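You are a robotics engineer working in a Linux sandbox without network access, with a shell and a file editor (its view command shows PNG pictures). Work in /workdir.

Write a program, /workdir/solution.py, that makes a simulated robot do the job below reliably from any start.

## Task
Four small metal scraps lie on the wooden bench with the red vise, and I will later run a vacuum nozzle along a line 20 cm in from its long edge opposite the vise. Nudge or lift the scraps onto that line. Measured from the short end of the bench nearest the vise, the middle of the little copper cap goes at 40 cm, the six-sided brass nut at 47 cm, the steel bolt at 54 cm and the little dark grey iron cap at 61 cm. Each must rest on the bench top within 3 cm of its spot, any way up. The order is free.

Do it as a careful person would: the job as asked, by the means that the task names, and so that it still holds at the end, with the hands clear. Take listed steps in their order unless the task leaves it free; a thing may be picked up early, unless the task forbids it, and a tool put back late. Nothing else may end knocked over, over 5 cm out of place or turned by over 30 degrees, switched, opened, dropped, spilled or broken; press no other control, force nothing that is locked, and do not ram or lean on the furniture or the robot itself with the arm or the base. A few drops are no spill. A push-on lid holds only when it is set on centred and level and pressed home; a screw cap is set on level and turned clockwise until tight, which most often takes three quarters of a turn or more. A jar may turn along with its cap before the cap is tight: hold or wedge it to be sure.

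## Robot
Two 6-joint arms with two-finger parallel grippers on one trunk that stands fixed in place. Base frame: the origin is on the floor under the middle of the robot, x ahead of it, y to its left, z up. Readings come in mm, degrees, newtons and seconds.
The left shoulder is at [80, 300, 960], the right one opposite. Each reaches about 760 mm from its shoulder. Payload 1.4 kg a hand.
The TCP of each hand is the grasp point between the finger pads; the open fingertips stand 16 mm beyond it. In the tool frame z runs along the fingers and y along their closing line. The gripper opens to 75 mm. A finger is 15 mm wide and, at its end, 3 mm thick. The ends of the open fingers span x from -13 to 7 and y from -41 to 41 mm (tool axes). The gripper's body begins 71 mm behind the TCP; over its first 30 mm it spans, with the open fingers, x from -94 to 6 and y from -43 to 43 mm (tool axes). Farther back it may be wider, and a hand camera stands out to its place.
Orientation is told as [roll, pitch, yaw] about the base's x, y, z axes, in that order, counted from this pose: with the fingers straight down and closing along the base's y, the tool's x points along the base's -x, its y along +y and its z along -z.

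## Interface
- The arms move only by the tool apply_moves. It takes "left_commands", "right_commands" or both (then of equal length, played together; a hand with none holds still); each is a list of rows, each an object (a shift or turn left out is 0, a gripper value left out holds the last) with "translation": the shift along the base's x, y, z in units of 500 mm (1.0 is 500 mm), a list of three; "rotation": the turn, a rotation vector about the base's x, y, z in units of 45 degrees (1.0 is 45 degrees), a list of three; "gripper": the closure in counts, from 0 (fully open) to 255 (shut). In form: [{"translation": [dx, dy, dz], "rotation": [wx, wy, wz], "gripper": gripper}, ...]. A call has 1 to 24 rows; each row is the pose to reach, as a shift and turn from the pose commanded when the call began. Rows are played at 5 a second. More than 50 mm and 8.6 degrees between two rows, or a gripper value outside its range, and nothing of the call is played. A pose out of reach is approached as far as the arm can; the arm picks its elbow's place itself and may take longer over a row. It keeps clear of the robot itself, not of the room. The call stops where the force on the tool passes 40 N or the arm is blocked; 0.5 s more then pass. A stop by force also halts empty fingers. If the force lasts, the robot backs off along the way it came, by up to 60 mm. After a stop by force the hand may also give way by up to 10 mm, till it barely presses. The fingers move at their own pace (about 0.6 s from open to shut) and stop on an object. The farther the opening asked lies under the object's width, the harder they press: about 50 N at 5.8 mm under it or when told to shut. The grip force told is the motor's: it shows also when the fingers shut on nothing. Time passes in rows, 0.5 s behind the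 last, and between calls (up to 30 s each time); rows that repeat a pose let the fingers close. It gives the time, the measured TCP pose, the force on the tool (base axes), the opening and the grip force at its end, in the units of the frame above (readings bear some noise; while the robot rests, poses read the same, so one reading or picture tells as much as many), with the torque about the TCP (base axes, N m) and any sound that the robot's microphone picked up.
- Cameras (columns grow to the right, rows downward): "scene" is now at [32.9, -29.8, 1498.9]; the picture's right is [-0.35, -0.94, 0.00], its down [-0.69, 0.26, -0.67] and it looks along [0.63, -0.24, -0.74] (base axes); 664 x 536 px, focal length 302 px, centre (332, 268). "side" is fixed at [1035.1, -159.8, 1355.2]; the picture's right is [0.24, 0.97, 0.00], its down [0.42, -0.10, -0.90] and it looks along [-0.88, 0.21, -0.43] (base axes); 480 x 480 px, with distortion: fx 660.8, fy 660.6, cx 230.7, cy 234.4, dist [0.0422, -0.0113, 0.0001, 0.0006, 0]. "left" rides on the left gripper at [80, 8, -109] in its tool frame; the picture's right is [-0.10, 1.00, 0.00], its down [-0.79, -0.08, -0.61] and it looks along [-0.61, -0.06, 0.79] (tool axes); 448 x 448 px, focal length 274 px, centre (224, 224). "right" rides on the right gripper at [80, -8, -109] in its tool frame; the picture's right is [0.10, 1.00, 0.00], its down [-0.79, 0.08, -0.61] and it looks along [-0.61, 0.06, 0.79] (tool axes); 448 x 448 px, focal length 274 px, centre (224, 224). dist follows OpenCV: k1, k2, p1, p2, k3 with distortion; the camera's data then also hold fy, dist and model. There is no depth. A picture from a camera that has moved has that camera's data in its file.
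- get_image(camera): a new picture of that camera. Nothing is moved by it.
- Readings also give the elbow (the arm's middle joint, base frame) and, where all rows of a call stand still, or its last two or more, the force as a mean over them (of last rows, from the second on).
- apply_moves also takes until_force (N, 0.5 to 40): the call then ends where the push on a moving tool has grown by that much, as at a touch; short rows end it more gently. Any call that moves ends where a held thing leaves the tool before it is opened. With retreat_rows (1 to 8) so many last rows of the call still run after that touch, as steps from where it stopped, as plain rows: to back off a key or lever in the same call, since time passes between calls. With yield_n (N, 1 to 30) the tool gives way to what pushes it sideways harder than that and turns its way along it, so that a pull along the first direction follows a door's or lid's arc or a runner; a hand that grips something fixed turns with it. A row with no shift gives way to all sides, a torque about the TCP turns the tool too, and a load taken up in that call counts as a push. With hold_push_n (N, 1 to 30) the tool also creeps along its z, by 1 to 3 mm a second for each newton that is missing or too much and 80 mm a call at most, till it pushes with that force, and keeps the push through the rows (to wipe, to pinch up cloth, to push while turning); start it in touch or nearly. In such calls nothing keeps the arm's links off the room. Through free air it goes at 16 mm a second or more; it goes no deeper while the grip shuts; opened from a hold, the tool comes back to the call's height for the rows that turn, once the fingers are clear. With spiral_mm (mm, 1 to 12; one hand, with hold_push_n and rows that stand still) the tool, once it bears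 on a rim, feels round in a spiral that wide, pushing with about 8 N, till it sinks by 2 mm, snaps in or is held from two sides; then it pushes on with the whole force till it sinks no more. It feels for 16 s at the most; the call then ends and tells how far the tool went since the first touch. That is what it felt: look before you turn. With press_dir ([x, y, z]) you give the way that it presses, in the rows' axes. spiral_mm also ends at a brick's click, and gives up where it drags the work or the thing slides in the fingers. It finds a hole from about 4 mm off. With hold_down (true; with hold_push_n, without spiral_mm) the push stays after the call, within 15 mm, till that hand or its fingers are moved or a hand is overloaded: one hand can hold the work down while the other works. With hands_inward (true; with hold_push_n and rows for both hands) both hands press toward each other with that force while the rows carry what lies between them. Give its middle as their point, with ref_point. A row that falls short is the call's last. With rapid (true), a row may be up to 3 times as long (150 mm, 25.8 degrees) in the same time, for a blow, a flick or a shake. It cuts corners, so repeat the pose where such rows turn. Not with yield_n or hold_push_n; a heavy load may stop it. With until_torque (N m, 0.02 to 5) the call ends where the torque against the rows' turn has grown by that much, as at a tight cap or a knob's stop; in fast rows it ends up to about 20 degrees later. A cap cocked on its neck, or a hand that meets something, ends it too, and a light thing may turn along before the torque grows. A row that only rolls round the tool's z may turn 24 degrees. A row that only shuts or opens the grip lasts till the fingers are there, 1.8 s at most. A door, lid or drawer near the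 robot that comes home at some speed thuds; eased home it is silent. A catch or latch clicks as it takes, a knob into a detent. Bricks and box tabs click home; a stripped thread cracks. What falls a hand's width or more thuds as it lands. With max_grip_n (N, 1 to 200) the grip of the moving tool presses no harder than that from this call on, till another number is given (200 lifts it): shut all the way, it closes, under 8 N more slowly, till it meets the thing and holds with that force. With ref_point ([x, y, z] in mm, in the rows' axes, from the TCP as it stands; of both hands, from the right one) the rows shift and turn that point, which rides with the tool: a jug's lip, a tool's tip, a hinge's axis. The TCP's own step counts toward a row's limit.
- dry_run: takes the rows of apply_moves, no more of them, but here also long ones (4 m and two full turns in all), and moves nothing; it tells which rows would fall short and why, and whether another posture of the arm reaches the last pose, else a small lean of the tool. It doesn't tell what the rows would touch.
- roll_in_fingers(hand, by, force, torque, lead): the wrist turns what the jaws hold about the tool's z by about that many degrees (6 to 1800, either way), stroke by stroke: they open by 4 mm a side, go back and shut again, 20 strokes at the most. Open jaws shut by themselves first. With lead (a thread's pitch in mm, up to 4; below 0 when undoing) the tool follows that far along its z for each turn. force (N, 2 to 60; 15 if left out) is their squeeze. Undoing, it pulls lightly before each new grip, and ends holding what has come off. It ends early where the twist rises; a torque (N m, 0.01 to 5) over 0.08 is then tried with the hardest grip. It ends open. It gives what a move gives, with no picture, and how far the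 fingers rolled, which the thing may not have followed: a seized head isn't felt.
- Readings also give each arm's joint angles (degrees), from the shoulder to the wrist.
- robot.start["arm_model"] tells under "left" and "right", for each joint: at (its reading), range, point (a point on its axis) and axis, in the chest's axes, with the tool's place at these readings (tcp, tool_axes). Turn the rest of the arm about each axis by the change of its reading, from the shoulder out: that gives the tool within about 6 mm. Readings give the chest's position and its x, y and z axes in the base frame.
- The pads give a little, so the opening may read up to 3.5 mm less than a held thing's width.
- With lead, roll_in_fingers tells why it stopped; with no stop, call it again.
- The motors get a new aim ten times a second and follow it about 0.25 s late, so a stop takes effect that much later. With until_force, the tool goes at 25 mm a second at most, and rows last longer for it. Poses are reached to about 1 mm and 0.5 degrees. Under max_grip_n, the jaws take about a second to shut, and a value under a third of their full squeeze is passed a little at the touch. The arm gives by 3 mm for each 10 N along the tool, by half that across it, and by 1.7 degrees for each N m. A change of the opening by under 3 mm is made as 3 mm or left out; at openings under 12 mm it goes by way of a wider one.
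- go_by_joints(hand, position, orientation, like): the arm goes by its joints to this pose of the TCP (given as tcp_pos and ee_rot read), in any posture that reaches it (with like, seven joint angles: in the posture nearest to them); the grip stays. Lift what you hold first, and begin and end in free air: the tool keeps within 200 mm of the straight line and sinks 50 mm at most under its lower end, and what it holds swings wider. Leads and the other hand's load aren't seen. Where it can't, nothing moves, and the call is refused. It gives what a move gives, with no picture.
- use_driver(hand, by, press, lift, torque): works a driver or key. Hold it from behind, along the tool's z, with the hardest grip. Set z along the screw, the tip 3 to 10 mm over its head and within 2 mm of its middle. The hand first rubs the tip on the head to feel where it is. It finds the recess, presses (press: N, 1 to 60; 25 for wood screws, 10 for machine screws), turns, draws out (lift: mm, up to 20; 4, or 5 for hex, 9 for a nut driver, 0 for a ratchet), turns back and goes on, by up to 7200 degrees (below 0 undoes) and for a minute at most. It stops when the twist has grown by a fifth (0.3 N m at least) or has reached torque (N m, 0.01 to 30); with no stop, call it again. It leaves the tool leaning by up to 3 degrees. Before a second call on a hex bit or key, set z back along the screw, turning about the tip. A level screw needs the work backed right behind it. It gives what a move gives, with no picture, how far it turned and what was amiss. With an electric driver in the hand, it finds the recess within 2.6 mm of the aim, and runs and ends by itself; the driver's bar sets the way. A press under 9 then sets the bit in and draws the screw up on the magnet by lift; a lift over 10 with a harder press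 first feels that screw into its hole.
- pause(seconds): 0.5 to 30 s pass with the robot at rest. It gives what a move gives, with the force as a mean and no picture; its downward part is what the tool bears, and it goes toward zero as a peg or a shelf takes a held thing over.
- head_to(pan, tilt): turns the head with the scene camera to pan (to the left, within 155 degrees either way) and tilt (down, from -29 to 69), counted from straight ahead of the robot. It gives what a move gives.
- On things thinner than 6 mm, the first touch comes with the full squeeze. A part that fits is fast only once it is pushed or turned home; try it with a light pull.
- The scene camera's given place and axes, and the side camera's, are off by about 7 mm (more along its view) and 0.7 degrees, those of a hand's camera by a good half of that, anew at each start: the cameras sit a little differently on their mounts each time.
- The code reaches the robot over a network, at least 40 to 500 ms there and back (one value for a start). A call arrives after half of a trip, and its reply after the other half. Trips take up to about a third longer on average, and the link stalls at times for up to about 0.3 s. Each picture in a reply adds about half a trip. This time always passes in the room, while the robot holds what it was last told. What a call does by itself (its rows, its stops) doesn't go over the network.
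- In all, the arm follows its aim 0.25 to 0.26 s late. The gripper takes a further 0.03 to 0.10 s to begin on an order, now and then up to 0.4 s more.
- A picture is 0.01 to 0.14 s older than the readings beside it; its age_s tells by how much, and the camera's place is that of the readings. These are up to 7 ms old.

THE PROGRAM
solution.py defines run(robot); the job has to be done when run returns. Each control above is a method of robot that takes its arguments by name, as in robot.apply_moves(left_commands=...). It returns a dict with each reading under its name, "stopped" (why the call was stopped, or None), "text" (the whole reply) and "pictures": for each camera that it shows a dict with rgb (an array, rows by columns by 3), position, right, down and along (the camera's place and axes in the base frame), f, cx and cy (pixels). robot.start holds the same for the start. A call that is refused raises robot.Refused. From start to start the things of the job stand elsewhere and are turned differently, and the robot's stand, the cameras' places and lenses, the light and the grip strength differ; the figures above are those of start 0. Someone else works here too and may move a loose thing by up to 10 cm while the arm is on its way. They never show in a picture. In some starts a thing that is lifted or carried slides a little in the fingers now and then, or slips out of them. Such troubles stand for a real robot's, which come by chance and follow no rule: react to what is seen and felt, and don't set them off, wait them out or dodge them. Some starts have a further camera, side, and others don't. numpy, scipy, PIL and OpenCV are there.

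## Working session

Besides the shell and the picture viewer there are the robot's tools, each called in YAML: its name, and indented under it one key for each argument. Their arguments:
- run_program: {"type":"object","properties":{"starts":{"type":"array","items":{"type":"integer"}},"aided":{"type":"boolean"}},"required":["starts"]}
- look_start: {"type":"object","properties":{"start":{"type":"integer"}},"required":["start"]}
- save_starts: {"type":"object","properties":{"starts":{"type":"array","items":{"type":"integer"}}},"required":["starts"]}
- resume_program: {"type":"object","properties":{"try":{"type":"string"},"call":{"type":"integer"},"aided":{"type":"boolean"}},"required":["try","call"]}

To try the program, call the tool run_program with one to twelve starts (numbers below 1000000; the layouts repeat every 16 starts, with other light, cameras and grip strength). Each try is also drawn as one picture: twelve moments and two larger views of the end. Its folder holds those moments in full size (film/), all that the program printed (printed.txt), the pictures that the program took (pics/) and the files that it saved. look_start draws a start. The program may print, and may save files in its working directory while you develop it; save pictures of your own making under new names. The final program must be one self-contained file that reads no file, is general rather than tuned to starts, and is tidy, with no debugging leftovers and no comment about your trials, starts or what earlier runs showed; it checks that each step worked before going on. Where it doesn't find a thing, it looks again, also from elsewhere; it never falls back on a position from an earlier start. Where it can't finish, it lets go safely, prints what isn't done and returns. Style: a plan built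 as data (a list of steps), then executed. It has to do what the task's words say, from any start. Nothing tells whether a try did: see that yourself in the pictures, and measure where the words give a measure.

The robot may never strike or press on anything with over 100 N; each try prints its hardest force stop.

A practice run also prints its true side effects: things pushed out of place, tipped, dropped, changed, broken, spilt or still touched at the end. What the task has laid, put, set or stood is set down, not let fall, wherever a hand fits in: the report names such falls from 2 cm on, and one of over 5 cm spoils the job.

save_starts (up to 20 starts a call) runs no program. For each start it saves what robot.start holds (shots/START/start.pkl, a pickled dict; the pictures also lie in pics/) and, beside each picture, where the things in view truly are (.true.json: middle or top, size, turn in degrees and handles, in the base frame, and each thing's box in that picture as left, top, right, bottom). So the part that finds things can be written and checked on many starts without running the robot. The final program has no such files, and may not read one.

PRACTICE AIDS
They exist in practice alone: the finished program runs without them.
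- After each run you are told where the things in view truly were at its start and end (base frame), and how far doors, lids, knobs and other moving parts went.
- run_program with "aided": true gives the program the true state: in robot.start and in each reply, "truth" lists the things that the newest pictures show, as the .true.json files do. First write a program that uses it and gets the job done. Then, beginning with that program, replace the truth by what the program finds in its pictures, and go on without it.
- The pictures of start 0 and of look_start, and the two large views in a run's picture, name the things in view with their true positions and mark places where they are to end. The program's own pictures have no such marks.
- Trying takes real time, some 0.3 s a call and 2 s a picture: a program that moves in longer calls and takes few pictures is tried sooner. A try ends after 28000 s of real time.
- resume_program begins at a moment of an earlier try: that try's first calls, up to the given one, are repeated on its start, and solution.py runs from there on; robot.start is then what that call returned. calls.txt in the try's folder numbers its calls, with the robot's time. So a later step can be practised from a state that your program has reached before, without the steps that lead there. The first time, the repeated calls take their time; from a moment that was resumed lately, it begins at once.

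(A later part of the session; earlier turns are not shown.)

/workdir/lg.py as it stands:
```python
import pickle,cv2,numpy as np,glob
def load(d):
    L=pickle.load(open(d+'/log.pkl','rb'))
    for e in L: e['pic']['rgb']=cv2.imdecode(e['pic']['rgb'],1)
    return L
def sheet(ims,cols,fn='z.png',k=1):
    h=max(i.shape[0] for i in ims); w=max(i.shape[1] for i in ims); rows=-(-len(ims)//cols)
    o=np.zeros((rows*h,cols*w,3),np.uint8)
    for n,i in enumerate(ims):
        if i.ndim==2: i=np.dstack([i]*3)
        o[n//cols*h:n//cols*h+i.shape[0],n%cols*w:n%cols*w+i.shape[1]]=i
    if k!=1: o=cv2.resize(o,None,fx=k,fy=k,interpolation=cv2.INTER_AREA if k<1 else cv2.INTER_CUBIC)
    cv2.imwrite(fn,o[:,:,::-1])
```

run_program:
  starts: [40000,40017,40034,40051,40068,40085,40102,40119,40138,40155,40174,40191]

```text
start 40000: the program ran to its end; ended at 357 s after 189 calls; force stops 0; side effects: none; picture: runs/015_start40000/film.png
truly, at the start (base frame, mm): copper end cap middle [364.0, -187.0, 908.0], turned 150.0 degrees; island bench top top [825.0, 450.0, 900.0], turned 90.0 degrees; flare nut middle [369.0, -137.0, 909.0], turned -32.0 degrees; ten millimeter bolt middle [400.0, 52.0, 908.0], turned 120.0 degrees; iron end cap middle [469.0, 114.0, 908.0], turned -127.0 degrees; oil measuring jug middle [535.0, -302.0, 965.0], turned 130.0 degrees; greasy sprocket middle [600.0, 300.0, 910.0], turned 90.0 degrees; greasy pulley middle [650.0, 460.0, 916.0], turned 90.0 degrees
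truly, at the end (base frame, mm): copper end cap middle [546.0, -97.0, 908.0], turned 120.0 degrees; island bench top top [825.0, 450.0, 900.0], turned 90.0 degrees; flare nut middle [548.0, -28.0, 909.0], turned -30.0 degrees; ten millimeter bolt middle [549.0, 42.0, 908.0], turned 151.0 degrees; iron end cap middle [548.0, 110.0, 908.0], turned -109.0 degrees; oil measuring jug middle [535.0, -302.0, 965.0], turned 130.0 degrees; greasy sprocket middle [600.0, 300.0, 910.0], turned 90.0 degrees
truly, parts that move: idler arm bearing slides from 0 (shut) to 10 (open) mm: 0 at the start, 0 to 0 on the way, 0 at the end; v blocks drawer slides from 0 (shut) to 265 (open) mm: 0 at the start, 0 to 0 on the way, 0 at the end; squares drawer slides from 0 (shut) to 265 (open) mm: 0 at the start, 0 to 0 on the way, 0 at the end
All four scraps lie on their spots.

start 40017: the program ran to its end; ended at 363 s after 218 calls; force stops 0; side effects: none; picture: runs/015_start40017/film.png
truly, at the start (base frame, mm): copper end cap middle [544.0, -229.0, 908.0], turned -49.0 degrees; island bench top top [875.0, 400.0, 900.0], turned 90.0 degrees; flare nut middle [504.0, -118.0, 909.0], turned 126.0 degrees; ten millimeter bolt middle [619.0, 62.0, 908.0], turned 120.0 degrees; iron end cap middle [524.0, 184.0, 908.0], turned -109.0 degrees; oil measuring jug middle [585.0, -352.0, 965.0], turned 130.0 degrees; greasy sprocket middle [650.0, 250.0, 910.0], turned 90.0 degrees; greasy pulley middle [700.0, 410.0, 916.0], turned 90.0 degrees
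truly, at the end (base frame, mm): copper end cap middle [599.0, -149.0, 908.0], turned -32.0 degrees; island bench top top [875.0, 400.0, 900.0], turned 90.0 degrees; flare nut middle [599.0, -81.0, 909.0], turned 137.0 degrees; ten millimeter bolt middle [600.0, -14.0, 908.0], turned 151.0 degrees; iron end cap middle [596.0, 57.0, 908.0], turned -122.0 degrees; oil measuring jug middle [585.0, -352.0, 965.0], turned 130.0 degrees
truly, parts that move: idler arm bearing slides from 0 (shut) to 10 (open) mm: 0 at the start, 0 to 0 on the way, 0 at the end; squares drawer slides from 0 (shut) to 265 (open) mm: 0 at the start, 0 to 0 on the way, 0 at the end; v blocks drawer slides from 0 (shut) to 265 (open) mm: 0 at the start, 0 to 0 on the way, 0 at the end
Setback in the step 'take': the copper cap is no longer where it was.
All four scraps lie on their spots.

start 40034: the program ran to its end; ended at 339 s after 190 calls; force stops 0; side effects: none; picture: runs/015_start40034/film.png
truly, at the start (base frame, mm): copper end cap middle [377.0, -115.0, 908.0], turned 127.0 degrees; island bench top top [825.0, 450.0, 900.0], turned 90.0 degrees; flare nut middle [411.0, 69.0, 909.0], turned -50.0 degrees; ten millimeter bolt middle [524.0, 131.0, 908.0], turned 120.0 degrees; iron end cap middle [500.0, 228.0, 908.0], turned -148.0 degrees; oil measuring jug middle [535.0, -302.0, 965.0], turned 130.0 degrees; greasy sprocket middle [600.0, 300.0, 910.0], turned 90.0 degrees; greasy pulley middle [650.0, 460.0, 916.0], turned 90.0 degrees
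truly, at the end (base frame, mm): copper end cap middle [550.0, -100.0, 908.0], turned 110.0 degrees; island bench top top [825.0, 450.0, 900.0], turned 90.0 degrees; flare nut middle [549.0, -29.0, 909.0], turned -67.0 degrees; ten millimeter bolt middle [550.0, 40.0, 908.0], turned 150.0 degrees; iron end cap middle [550.0, 109.0, 908.0], turned -147.0 degrees; oil measuring jug middle [535.0, -302.0, 965.0], turned 130.0 degrees
truly, parts that move: idler arm bearing slides from 0 (shut) to 10 (open) mm: 0 at the start, 0 to 0 on the way, 0 at the end; squares drawer slides from 0 (shut) to 265 (open) mm: 0 at the start, 0 to 0 on the way, 0 at the end; v blocks drawer slides from 0 (shut) to 265 (open) mm: 0 at the start, 0 to 0 on the way, 0 at the end
All four scraps lie on their spots.

start 40051: the program ran to its end; ended at 428 s after 214 calls; force stops 0; side effects: none; picture: runs/015_start40051/film.png
truly, at the start (base frame, mm): copper end cap middle [362.0, -180.0, 908.0], turned 133.0 degrees; island bench top top [825.0, 450.0, 900.0], turned 90.0 degrees; flare nut middle [479.0, -48.0, 909.0], turned -125.0 degrees; ten millimeter bolt middle [479.0, 69.0, 908.0], turned 120.0 degrees; iron end cap middle [393.0, 210.0, 908.0], turned -18.0 degrees; oil measuring jug middle [535.0, -302.0, 965.0], turned 130.0 degrees; greasy sprocket middle [600.0, 300.0, 910.0], turned 90.0 degrees; greasy pulley middle [650.0, 460.0, 916.0], turned 90.0 degrees
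truly, at the end (base frame, mm): copper end cap middle [548.0, -101.0, 908.0], turned 149.0 degrees; island bench top top [825.0, 450.0, 900.0], turned 90.0 degrees; flare nut middle [547.0, -31.0, 909.0], turned -127.0 degrees; ten millimeter bolt middle [548.0, 35.0, 908.0], turned 149.0 degrees; iron end cap middle [547.0, 107.0, 908.0], turned -18.0 degrees; oil measuring jug middle [535.0, -302.0, 965.0], turned 130.0 degrees; greasy sprocket middle [600.0, 300.0, 910.0], turned 90.0 degrees
truly, parts that move: idler arm bearing slides from 0 (shut) to 10 (open) mm: 0 at the start, 0 to 0 on the way, 0 at the end; v blocks drawer slides from 0 (shut) to 265 (open) mm: 0 at the start, 0 to 0 on the way, 0 at the end; squares drawer slides from 0 (shut) to 265 (open) mm: 0 at the start, 0 to 0 on the way, 0 at the end
Setback in the step 'take': the brass nut is no longer where it was.
All four scraps lie on their spots.

start 40068: the program ran to its end; ended at 312 s after 185 calls; force stops 0; side effects: none; picture: runs/015_start40068/film.png
truly, at the start (base frame, mm): copper end cap middle [482.0, -59.0, 908.0], turned 5.0 degrees; island bench top top [875.0, 500.0, 900.0], turned 90.0 degrees; flare nut middle [543.0, 92.0, 909.0], turned 98.0 degrees; ten millimeter bolt middle [470.0, 111.0, 908.0], turned 120.0 degrees; iron end cap middle [424.0, 223.0, 908.0], turned -100.0 degrees; oil measuring jug middle [585.0, -252.0, 965.0], turned 130.0 degrees; greasy sprocket middle [650.0, 350.0, 910.0], turned 90.0 degrees; greasy pulley middle [700.0, 510.0, 916.0], turned 90.0 degrees
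truly, at the end (base frame, mm): copper end cap middle [600.0, -48.0, 908.0], turned 4.0 degrees; island bench top top [875.0, 500.0, 900.0], turned 90.0 degrees; flare nut middle [600.0, 23.0, 909.0], turned 106.0 degrees; ten millimeter bolt middle [605.0, 91.0, 908.0], turned 165.0 degrees; iron end cap middle [601.0, 162.0, 908.0], turned -104.0 degrees; oil measuring jug middle [585.0, -252.0, 965.0], turned 130.0 degrees
truly, parts that move: idler arm bearing slides from 0 (shut) to 10 (open) mm: 0 at the start, 0 to 0 on the way, 0 at the end; v blocks drawer slides from 0 (shut) to 265 (open) mm: 0 at the start, 0 to 0 on the way, 0 at the end; squares drawer slides from 0 (shut) to 265 (open) mm: 0 at the start, 0 to 0 on the way, 0 at the end
All four scraps lie on their spots.

start 40085: the program ran to its end; ended at 392 s after 185 calls; force stops 0; side effects: none; picture: runs/015_start40085/film.png
truly, at the start (base frame, mm): copper end cap middle [454.0, -79.0, 908.0], turned -94.0 degrees; island bench top top [875.0, 450.0, 900.0], turned 90.0 degrees; flare nut middle [434.0, -38.0, 909.0], turned -80.0 degrees; ten millimeter bolt middle [460.0, 166.0, 908.0], turned 120.0 degrees; iron end cap middle [504.0, 267.0, 908.0], turned 4.0 degrees; oil measuring jug middle [585.0, -302.0, 965.0], turned 130.0 degrees; greasy sprocket middle [650.0, 300.0, 910.0], turned 90.0 degrees; greasy pulley middle [700.0, 460.0, 916.0], turned 90.0 degrees
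truly, at the end (base frame, mm): copper end cap middle [600.0, -97.0, 908.0], turned -108.0 degrees; island bench top top [875.0, 450.0, 900.0], turned 90.0 degrees; flare nut middle [599.0, -25.0, 909.0], turned -66.0 degrees; ten millimeter bolt middle [602.0, 44.0, 908.0], turned 151.0 degrees; iron end cap middle [600.0, 114.0, 908.0], turned -14.0 degrees; oil measuring jug middle [585.0, -302.0, 965.0], turned 130.0 degrees
truly, parts that move: idler arm bearing slides from 0 (shut) to 10 (open) mm: 0 at the start, 0 to 0 on the way, 0 at the end; v blocks drawer slides from 0 (shut) to 265 (open) mm: 0 at the start, 0 to 0 on the way, 0 at the end; squares drawer slides from 0 (shut) to 265 (open) mm: 0 at the start, 0 to 0 on the way, 0 at the end
All four scraps lie on their spots.

start 40102: the program ran to its end; ended at 344 s after 203 calls; force stops 0; side effects: none; picture: runs/015_start40102/film.png
truly, at the start (base frame, mm): copper end cap middle [431.0, -104.0, 908.0], turned 82.0 degrees; island bench top top [825.0, 450.0, 900.0], turned 90.0 degrees; flare nut middle [443.0, 2.0, 909.0], turned -7.0 degrees; ten millimeter bolt middle [387.0, 126.0, 908.0], turned 120.0 degrees; iron end cap middle [429.0, 251.0, 908.0], turned -112.0 degrees; oil measuring jug middle [535.0, -302.0, 965.0], turned 130.0 degrees; greasy sprocket middle [600.0, 300.0, 910.0], turned 90.0 degrees; greasy pulley middle [650.0, 460.0, 916.0], turned 90.0 degrees
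truly, at the end (base frame, mm): copper end cap middle [551.0, -98.0, 908.0], turned 67.0 degrees; island bench top top [825.0, 450.0, 900.0], turned 90.0 degrees; flare nut middle [549.0, -27.0, 909.0], turned -31.0 degrees; ten millimeter bolt middle [551.0, 41.0, 908.0], turned 151.0 degrees; iron end cap middle [549.0, 111.0, 908.0], turned -109.0 degrees; oil measuring jug middle [535.0, -302.0, 965.0], turned 130.0 degrees
truly, parts that move: idler arm bearing slides from 0 (shut) to 10 (open) mm: 0 at the start, 0 to 0 on the way, 0 at the end; squares drawer slides from 0 (shut) to 265 (open) mm: 0 at the start, 0 to 0 on the way, 0 at the end; v blocks drawer slides from 0 (shut) to 265 (open) mm: 0 at the start, 0 to 0 on the way, 0 at the end
Setback in the step 'take': the iron cap is no longer where it was.
All four scraps lie on their spots.

start 40119: the program ran to its end; ended at 303 s after 193 calls; force stops 0; side effects: none; picture: runs/015_start40119/film.png
truly, at the start (base frame, mm): copper end cap middle [387.0, -145.0, 908.0], turned 48.0 degrees; island bench top top [825.0, 400.0, 900.0], turned 90.0 degrees; flare nut middle [522.0, 0.0, 909.0], turned 132.0 degrees; ten millimeter bolt middle [427.0, 21.0, 908.0], turned 120.0 degrees; iron end cap middle [593.0, 131.0, 908.0], turned -166.0 degrees; oil measuring jug middle [535.0, -352.0, 965.0], turned 130.0 degrees; greasy sprocket middle [600.0, 250.0, 910.0], turned 90.0 degrees; greasy pulley middle [650.0, 410.0, 916.0], turned 90.0 degrees; rusty hand wheel middle [610.0, 610.0, 920.0], turned 90.0 degrees
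truly, at the end (base frame, mm): copper end cap middle [549.0, -147.0, 908.0], turned 33.0 degrees; island bench top top [825.0, 400.0, 900.0], turned 90.0 degrees; flare nut middle [545.0, -78.0, 909.0], turned 148.0 degrees; ten millimeter bolt middle [547.0, -3.0, 908.0], turned 153.0 degrees; iron end cap middle [547.0, 62.0, 908.0], turned 179.0 degrees; oil measuring jug middle [535.0, -352.0, 965.0], turned 130.0 degrees
truly, parts that move: idler arm bearing slides from 0 (shut) to 10 (open) mm: 0 at the start, 0 to 0 on the way, 0 at the end; squares drawer slides from 0 (shut) to 265 (open) mm: 0 at the start, 0 to 0 on the way, 0 at the end; v blocks drawer slides from 0 (shut) to 265 (open) mm: 0 at the start, 0 to 0 on the way, 0 at the end
All four scraps lie on their spots.

start 40138: the program ran to its end; ended at 419 s after 216 calls; force stops 0; side effects: none; picture: runs/015_start40138/film.png
truly, at the start (base frame, mm): copper end cap middle [613.0, -110.0, 908.0], turned 77.0 degrees; island bench top top [925.0, 500.0, 900.0], turned 90.0 degrees; flare nut middle [573.0, 36.0, 909.0], turned 141.0 degrees; ten millimeter bolt middle [664.0, 180.0, 908.0], turned 120.0 degrees; iron end cap middle [683.0, 256.0, 908.0], turned 74.0 degrees; oil measuring jug middle [635.0, -252.0, 965.0], turned 130.0 degrees; greasy sprocket middle [700.0, 350.0, 910.0], turned 90.0 degrees; greasy pulley middle [750.0, 510.0, 916.0], turned 90.0 degrees
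truly, at the end (base frame, mm): copper end cap middle [650.0, -48.0, 908.0], turned 141.0 degrees; island bench top top [925.0, 500.0, 900.0], turned 90.0 degrees; flare nut middle [650.0, 18.0, 909.0], turned 149.0 degrees; ten millimeter bolt middle [644.0, 87.0, 908.0], turned 166.0 degrees; iron end cap middle [650.0, 156.0, 908.0], turned 58.0 degrees
truly, parts that move: idler arm bearing slides from 0 (shut) to 10 (open) mm: 0 at the start, 0 to 0 on the way, 0 at the end; v blocks drawer slides from 0 (shut) to 265 (open) mm: 0 at the start, 0 to 0 on the way, 0 at the end; squares drawer slides from 0 (shut) to 265 (open) mm: 0 at the start, 0 to 0 on the way, 0 at the end
Setback in the step 'take': the copper cap is no longer where it was.
All four scraps lie on their spots.

start 40155: the program ran to its end; ended at 362 s after 209 calls; force stops 0; side effects: none; picture: runs/015_start40155/film.png
truly, at the start (base frame, mm): copper end cap middle [490.0, -225.0, 908.0], turned -25.0 degrees; island bench top top [825.0, 400.0, 900.0], turned 90.0 degrees; flare nut middle [390.0, -84.0, 909.0], turned 96.0 degrees; ten millimeter bolt middle [409.0, 82.0, 908.0], turned 120.0 degrees; iron end cap middle [370.0, 168.0, 908.0], turned -16.0 degrees; oil measuring jug middle [535.0, -352.0, 965.0], turned 130.0 degrees; greasy sprocket middle [600.0, 250.0, 910.0], turned 90.0 degrees; greasy pulley middle [650.0, 410.0, 916.0], turned 90.0 degrees; rusty hand wheel middle [610.0, 610.0, 920.0], turned 90.0 degrees
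truly, at the end (base frame, mm): copper end cap middle [550.0, -149.0, 908.0], turned -25.0 degrees; island bench top top [825.0, 400.0, 900.0], turned 90.0 degrees; flare nut middle [550.0, -78.0, 909.0], turned 113.0 degrees; ten millimeter bolt middle [547.0, -9.0, 908.0], turned 151.0 degrees; iron end cap middle [551.0, 58.0, 908.0], turned -16.0 degrees; oil measuring jug middle [535.0, -352.0, 965.0], turned 130.0 degrees
truly, parts that move: squares drawer slides from 0 (shut) to 265 (open) mm: 0 at the start, 0 to 0 on the way, 0 at the end; idler arm bearing slides from 0 (shut) to 10 (open) mm: 0 at the start, 0 to 0 on the way, 0 at the end; v blocks drawer slides from 0 (shut) to 265 (open) mm: 0 at the start, 0 to 0 on the way, 0 at the end
Setback in the step 'take': the brass nut is no longer where it was.
All four scraps lie on their spots.

start 40174: the program ran to its end; ended at 312 s after 199 calls; force stops 0; side effects: none; picture: runs/015_start40174/film.png
truly, at the start (base frame, mm): copper end cap middle [419.0, -238.0, 908.0], turned 122.0 degrees; island bench top top [875.0, 450.0, 900.0], turned 90.0 degrees; flare nut middle [505.0, -78.0, 909.0], turned 44.0 degrees; ten millimeter bolt middle [456.0, 18.0, 908.0], turned 120.0 degrees; iron end cap middle [417.0, 164.0, 908.0], turned -144.0 degrees; oil measuring jug middle [585.0, -302.0, 965.0], turned 130.0 degrees; greasy sprocket middle [650.0, 300.0, 910.0], turned 90.0 degrees; greasy pulley middle [700.0, 460.0, 916.0], turned 90.0 degrees
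truly, at the end (base frame, mm): copper end cap middle [595.0, -98.0, 908.0], turned 122.0 degrees; island bench top top [875.0, 450.0, 900.0], turned 90.0 degrees; flare nut middle [596.0, -29.0, 909.0], turned 32.0 degrees; ten millimeter bolt middle [602.0, 44.0, 908.0], turned 151.0 degrees; iron end cap middle [603.0, 116.0, 908.0], turned -143.0 degrees; oil measuring jug middle [585.0, -302.0, 965.0], turned 130.0 degrees
truly, parts that move: idler arm bearing slides from 0 (shut) to 10 (open) mm: 0 at the start, 0 to 0 on the way, 0 at the end; v blocks drawer slides from 0 (shut) to 265 (open) mm: 0 at the start, 0 to 0 on the way, 0 at the end; squares drawer slides from 0 (shut) to 265 (open) mm: 0 at the start, 0 to 0 on the way, 0 at the end
All four scraps lie on their spots.

start 40191: the program ran to its end; ended at 357 s after 218 calls; force stops 0; side effects: none; picture: runs/015_start40191/film.png
truly, at the start (base frame, mm): copper end cap middle [585.0, -16.0, 908.0], turned 94.0 degrees; island bench top top [925.0, 500.0, 900.0], turned 90.0 degrees; flare nut middle [486.0, 45.0, 909.0], turned -60.0 degrees; ten millimeter bolt middle [643.0, 169.0, 908.0], turned 120.0 degrees; iron end cap middle [498.0, 312.0, 908.0], turned -42.0 degrees; oil measuring jug middle [635.0, -252.0, 965.0], turned 130.0 degrees; greasy sprocket middle [700.0, 350.0, 910.0], turned 90.0 degrees; greasy pulley middle [750.0, 510.0, 916.0], turned 90.0 degrees
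truly, at the end (base frame, mm): copper end cap middle [652.0, -44.0, 908.0], turned 92.0 degrees; island bench top top [925.0, 500.0, 900.0], turned 90.0 degrees; flare nut middle [642.0, 28.0, 909.0], turned -59.0 degrees; ten millimeter bolt middle [652.0, 91.0, 908.0], turned 166.0 degrees; iron end cap middle [651.0, 164.0, 908.0], turned -74.0 degrees
truly, parts that move: idler arm bearing slides from 0 (shut) to 10 (open) mm: 0 at the start, 0 to 0 on the way, 0 at the end; v blocks drawer slides from 0 (shut) to 265 (open) mm: 0 at the start, 0 to 0 on the way, 0 at the end; squares drawer slides from 0 (shut) to 265 (open) mm: 0 at the start, 0 to 0 on the way, 0 at the end
Setback in the step 'take': the iron cap is no longer where it was.
All four scraps lie on their spots.
```

```bash
cd /workdir && md5sum solution.py runs/015_start40191/solution.py && python - <<'E'
import numpy as np
# true bench top and true end places, as reported for the tries
R={40000:((825,450),[(546,-97),(548,-28),(549,42),(548,110)]),
40017:((875,400),[(599,-149),(599,-81),(600,-14),(596,57)]),
40034:((825,450),[(550,-100),(549,-29),(550,40),(550,109)]),
40051:((825,450),[(548,-101),(547,-31),(548,35),(547,107)]),
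40068:((875,500),[(600,-48),(600,23),(605,91),(601,162)]),
40085:((875,450),[(600,-97),(599,-25),(602,44),(600,114)]),
40102:((825,450),[(551,-98),(549,-27),(551,41),(549,111)]),
40119:((825,400),[(549,-147),(545,-78),(547,-3),(547,62)]),
40138:((925,500),[(650,-48),(650,18),(644,87),(650,156)]),
40155:((825,400),[(550,-149),(550,-78),(547,-9),(551,58)]),
40174:((875,450),[(595,-98),(596,-29),(602,44),(603,116)]),
40191:((925,500),[(652,-44),(642,28),(652,91),(651,164)])}
for s,(top,P) in R.items():
    spots=np.array(top)-[475,950]+np.array([(200,d) for d in (400,470,540,610)])
    print(s,np.linalg.norm(np.array(P)-spots,axis=1).round(1))
E
cat runs/015_*/printed.txt | sort | uniq -c
python - <<'E'
from lg import *
import os
ims=[]
for s in (40017,40051,40102,40138,40155,40191):
    fs=sorted(glob.glob('runs/015_start%d/pics/*.png'%s)); names=[os.path.basename(f)[:-4] for f in fs]
    sc=[i for i,n in enumerate(names) if n.endswith('scene')][1:]
    # a look-around (or survey) followed by just one or two hand pictures and the next look-around
    for k,(a,b) in enumerate(zip(sc,sc[1:])):
        extra=b-a-1-(8 if k==0 else 4)
        if extra in (1,2):
            print(s,names[a],names[b-1],names[b],extra)
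            for f in (fs[a],fs[b]):
                im=cv2.imread(f)[:,:,::-1][180:380,130:530].copy(); cv2.putText(im,'%d %s'%(s,os.path.basename(f)[:3]),(4,14),0,0.5,(255,255,255),1); ims.append(im)
sheet(ims,4,k=1.2)
E
```

```text
c9be77265c06361428a7f4175198f4d7  solution.py
c9be77265c06361428a7f4175198f4d7  runs/015_start40191/solution.py
40000 [5.  2.8 2.2 2. ]
40017 [1.4 1.4 4.  5. ]
40034 [0.  1.4 0.  1. ]
40051 [2.2 3.2 5.4 4.2]
40068 [2.  3.  5.1 2.2]
40085 [3.  5.1 4.5 4. ]
40102 [2.2 3.2 1.4 1.4]
40119 [3.2 5.4 7.6 3.6]
40138 [2.  2.  6.7 4. ]
40155 [1.  2.  3.2 2.2]
40174 [5.4 4.1 4.5 6.7]
40191 [ 6.3 11.3  2.2  4.1]
     12 All four scraps lie on their spots.
      2 Setback in the step 'take': the brass nut is no longer where it was.
      2 Setback in the step 'take': the copper cap is no longer where it was.
      2 Setback in the step 'take': the iron cap is no longer where it was.
40017 007_scene 038_right 046_scene 1
40051 069_scene 091_right 098_scene 1
40102 106_scene 129_left 136_scene 2
40138 007_scene 040_right 047_scene 1
40155 109_scene 132_right 139_scene 2
40191 063_scene 085_left 092_scene 1
```

View /workdir/runs/015_start40191/film.png

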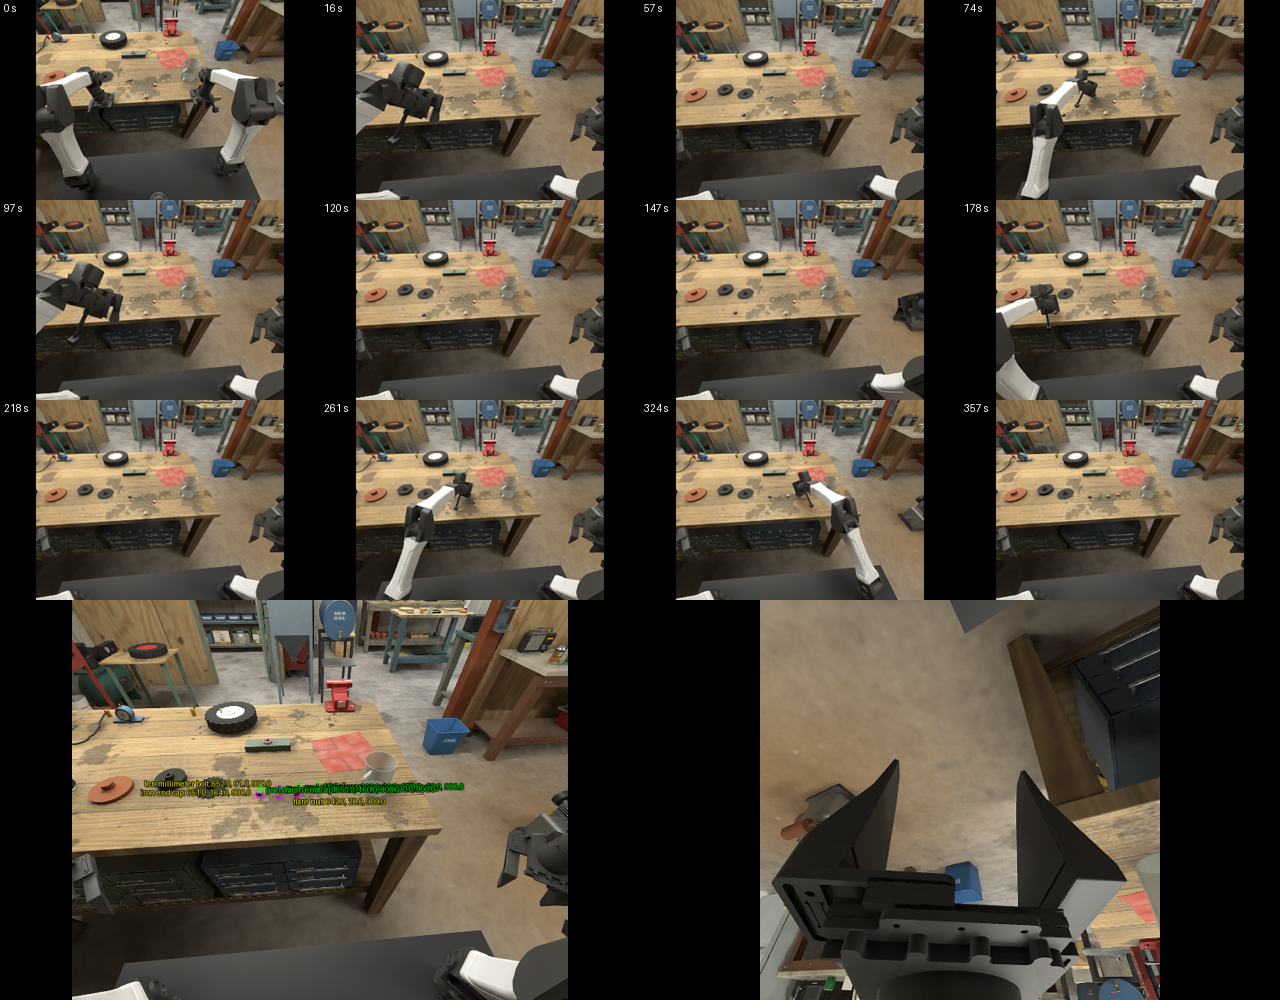

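View /workdir/z.png

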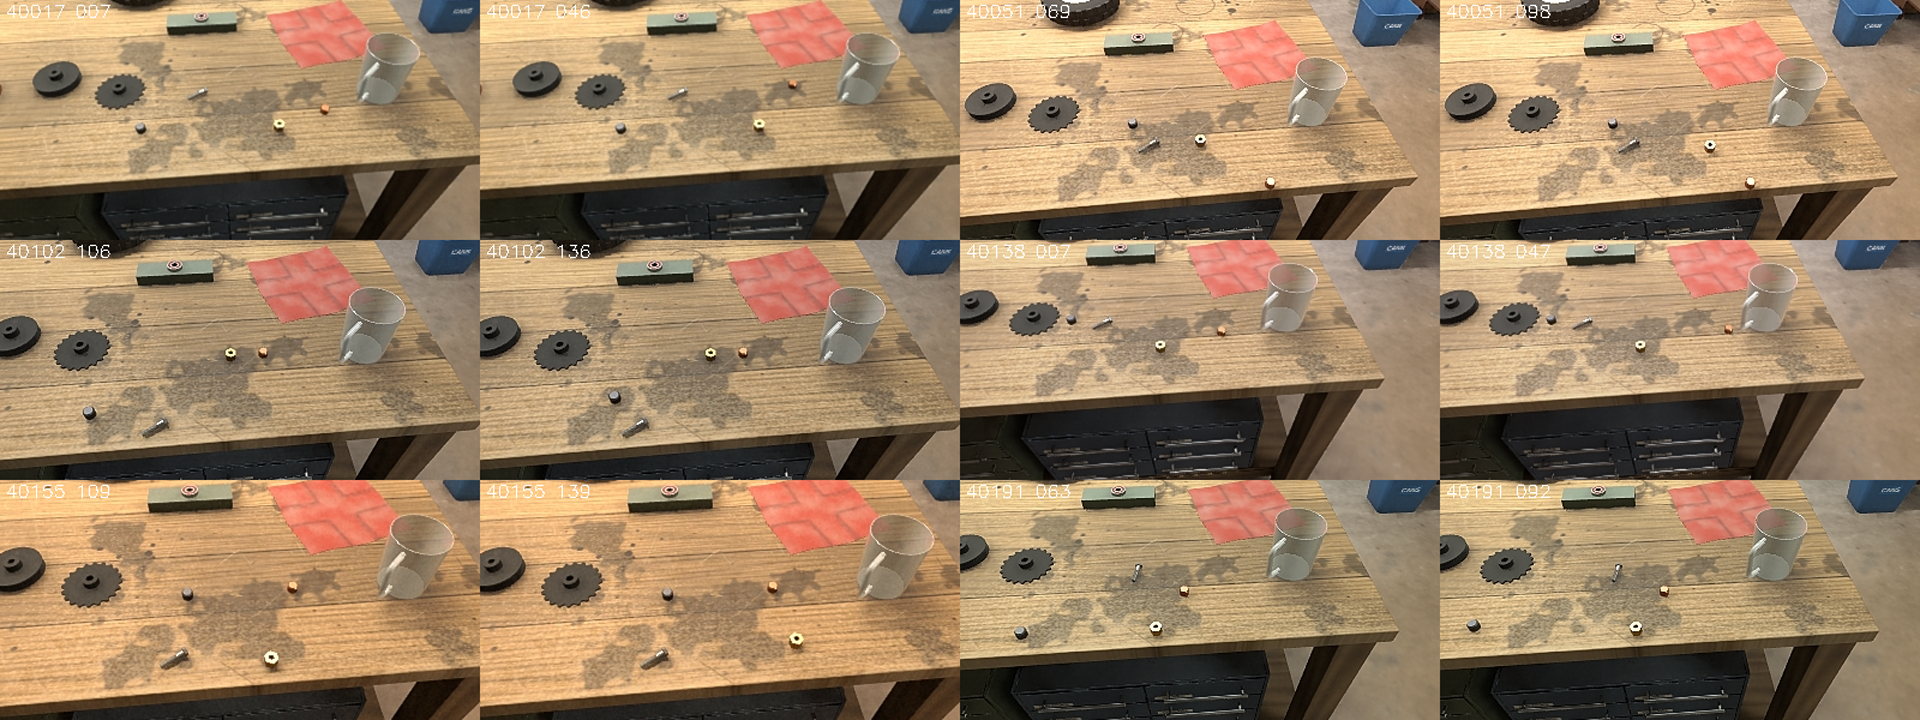

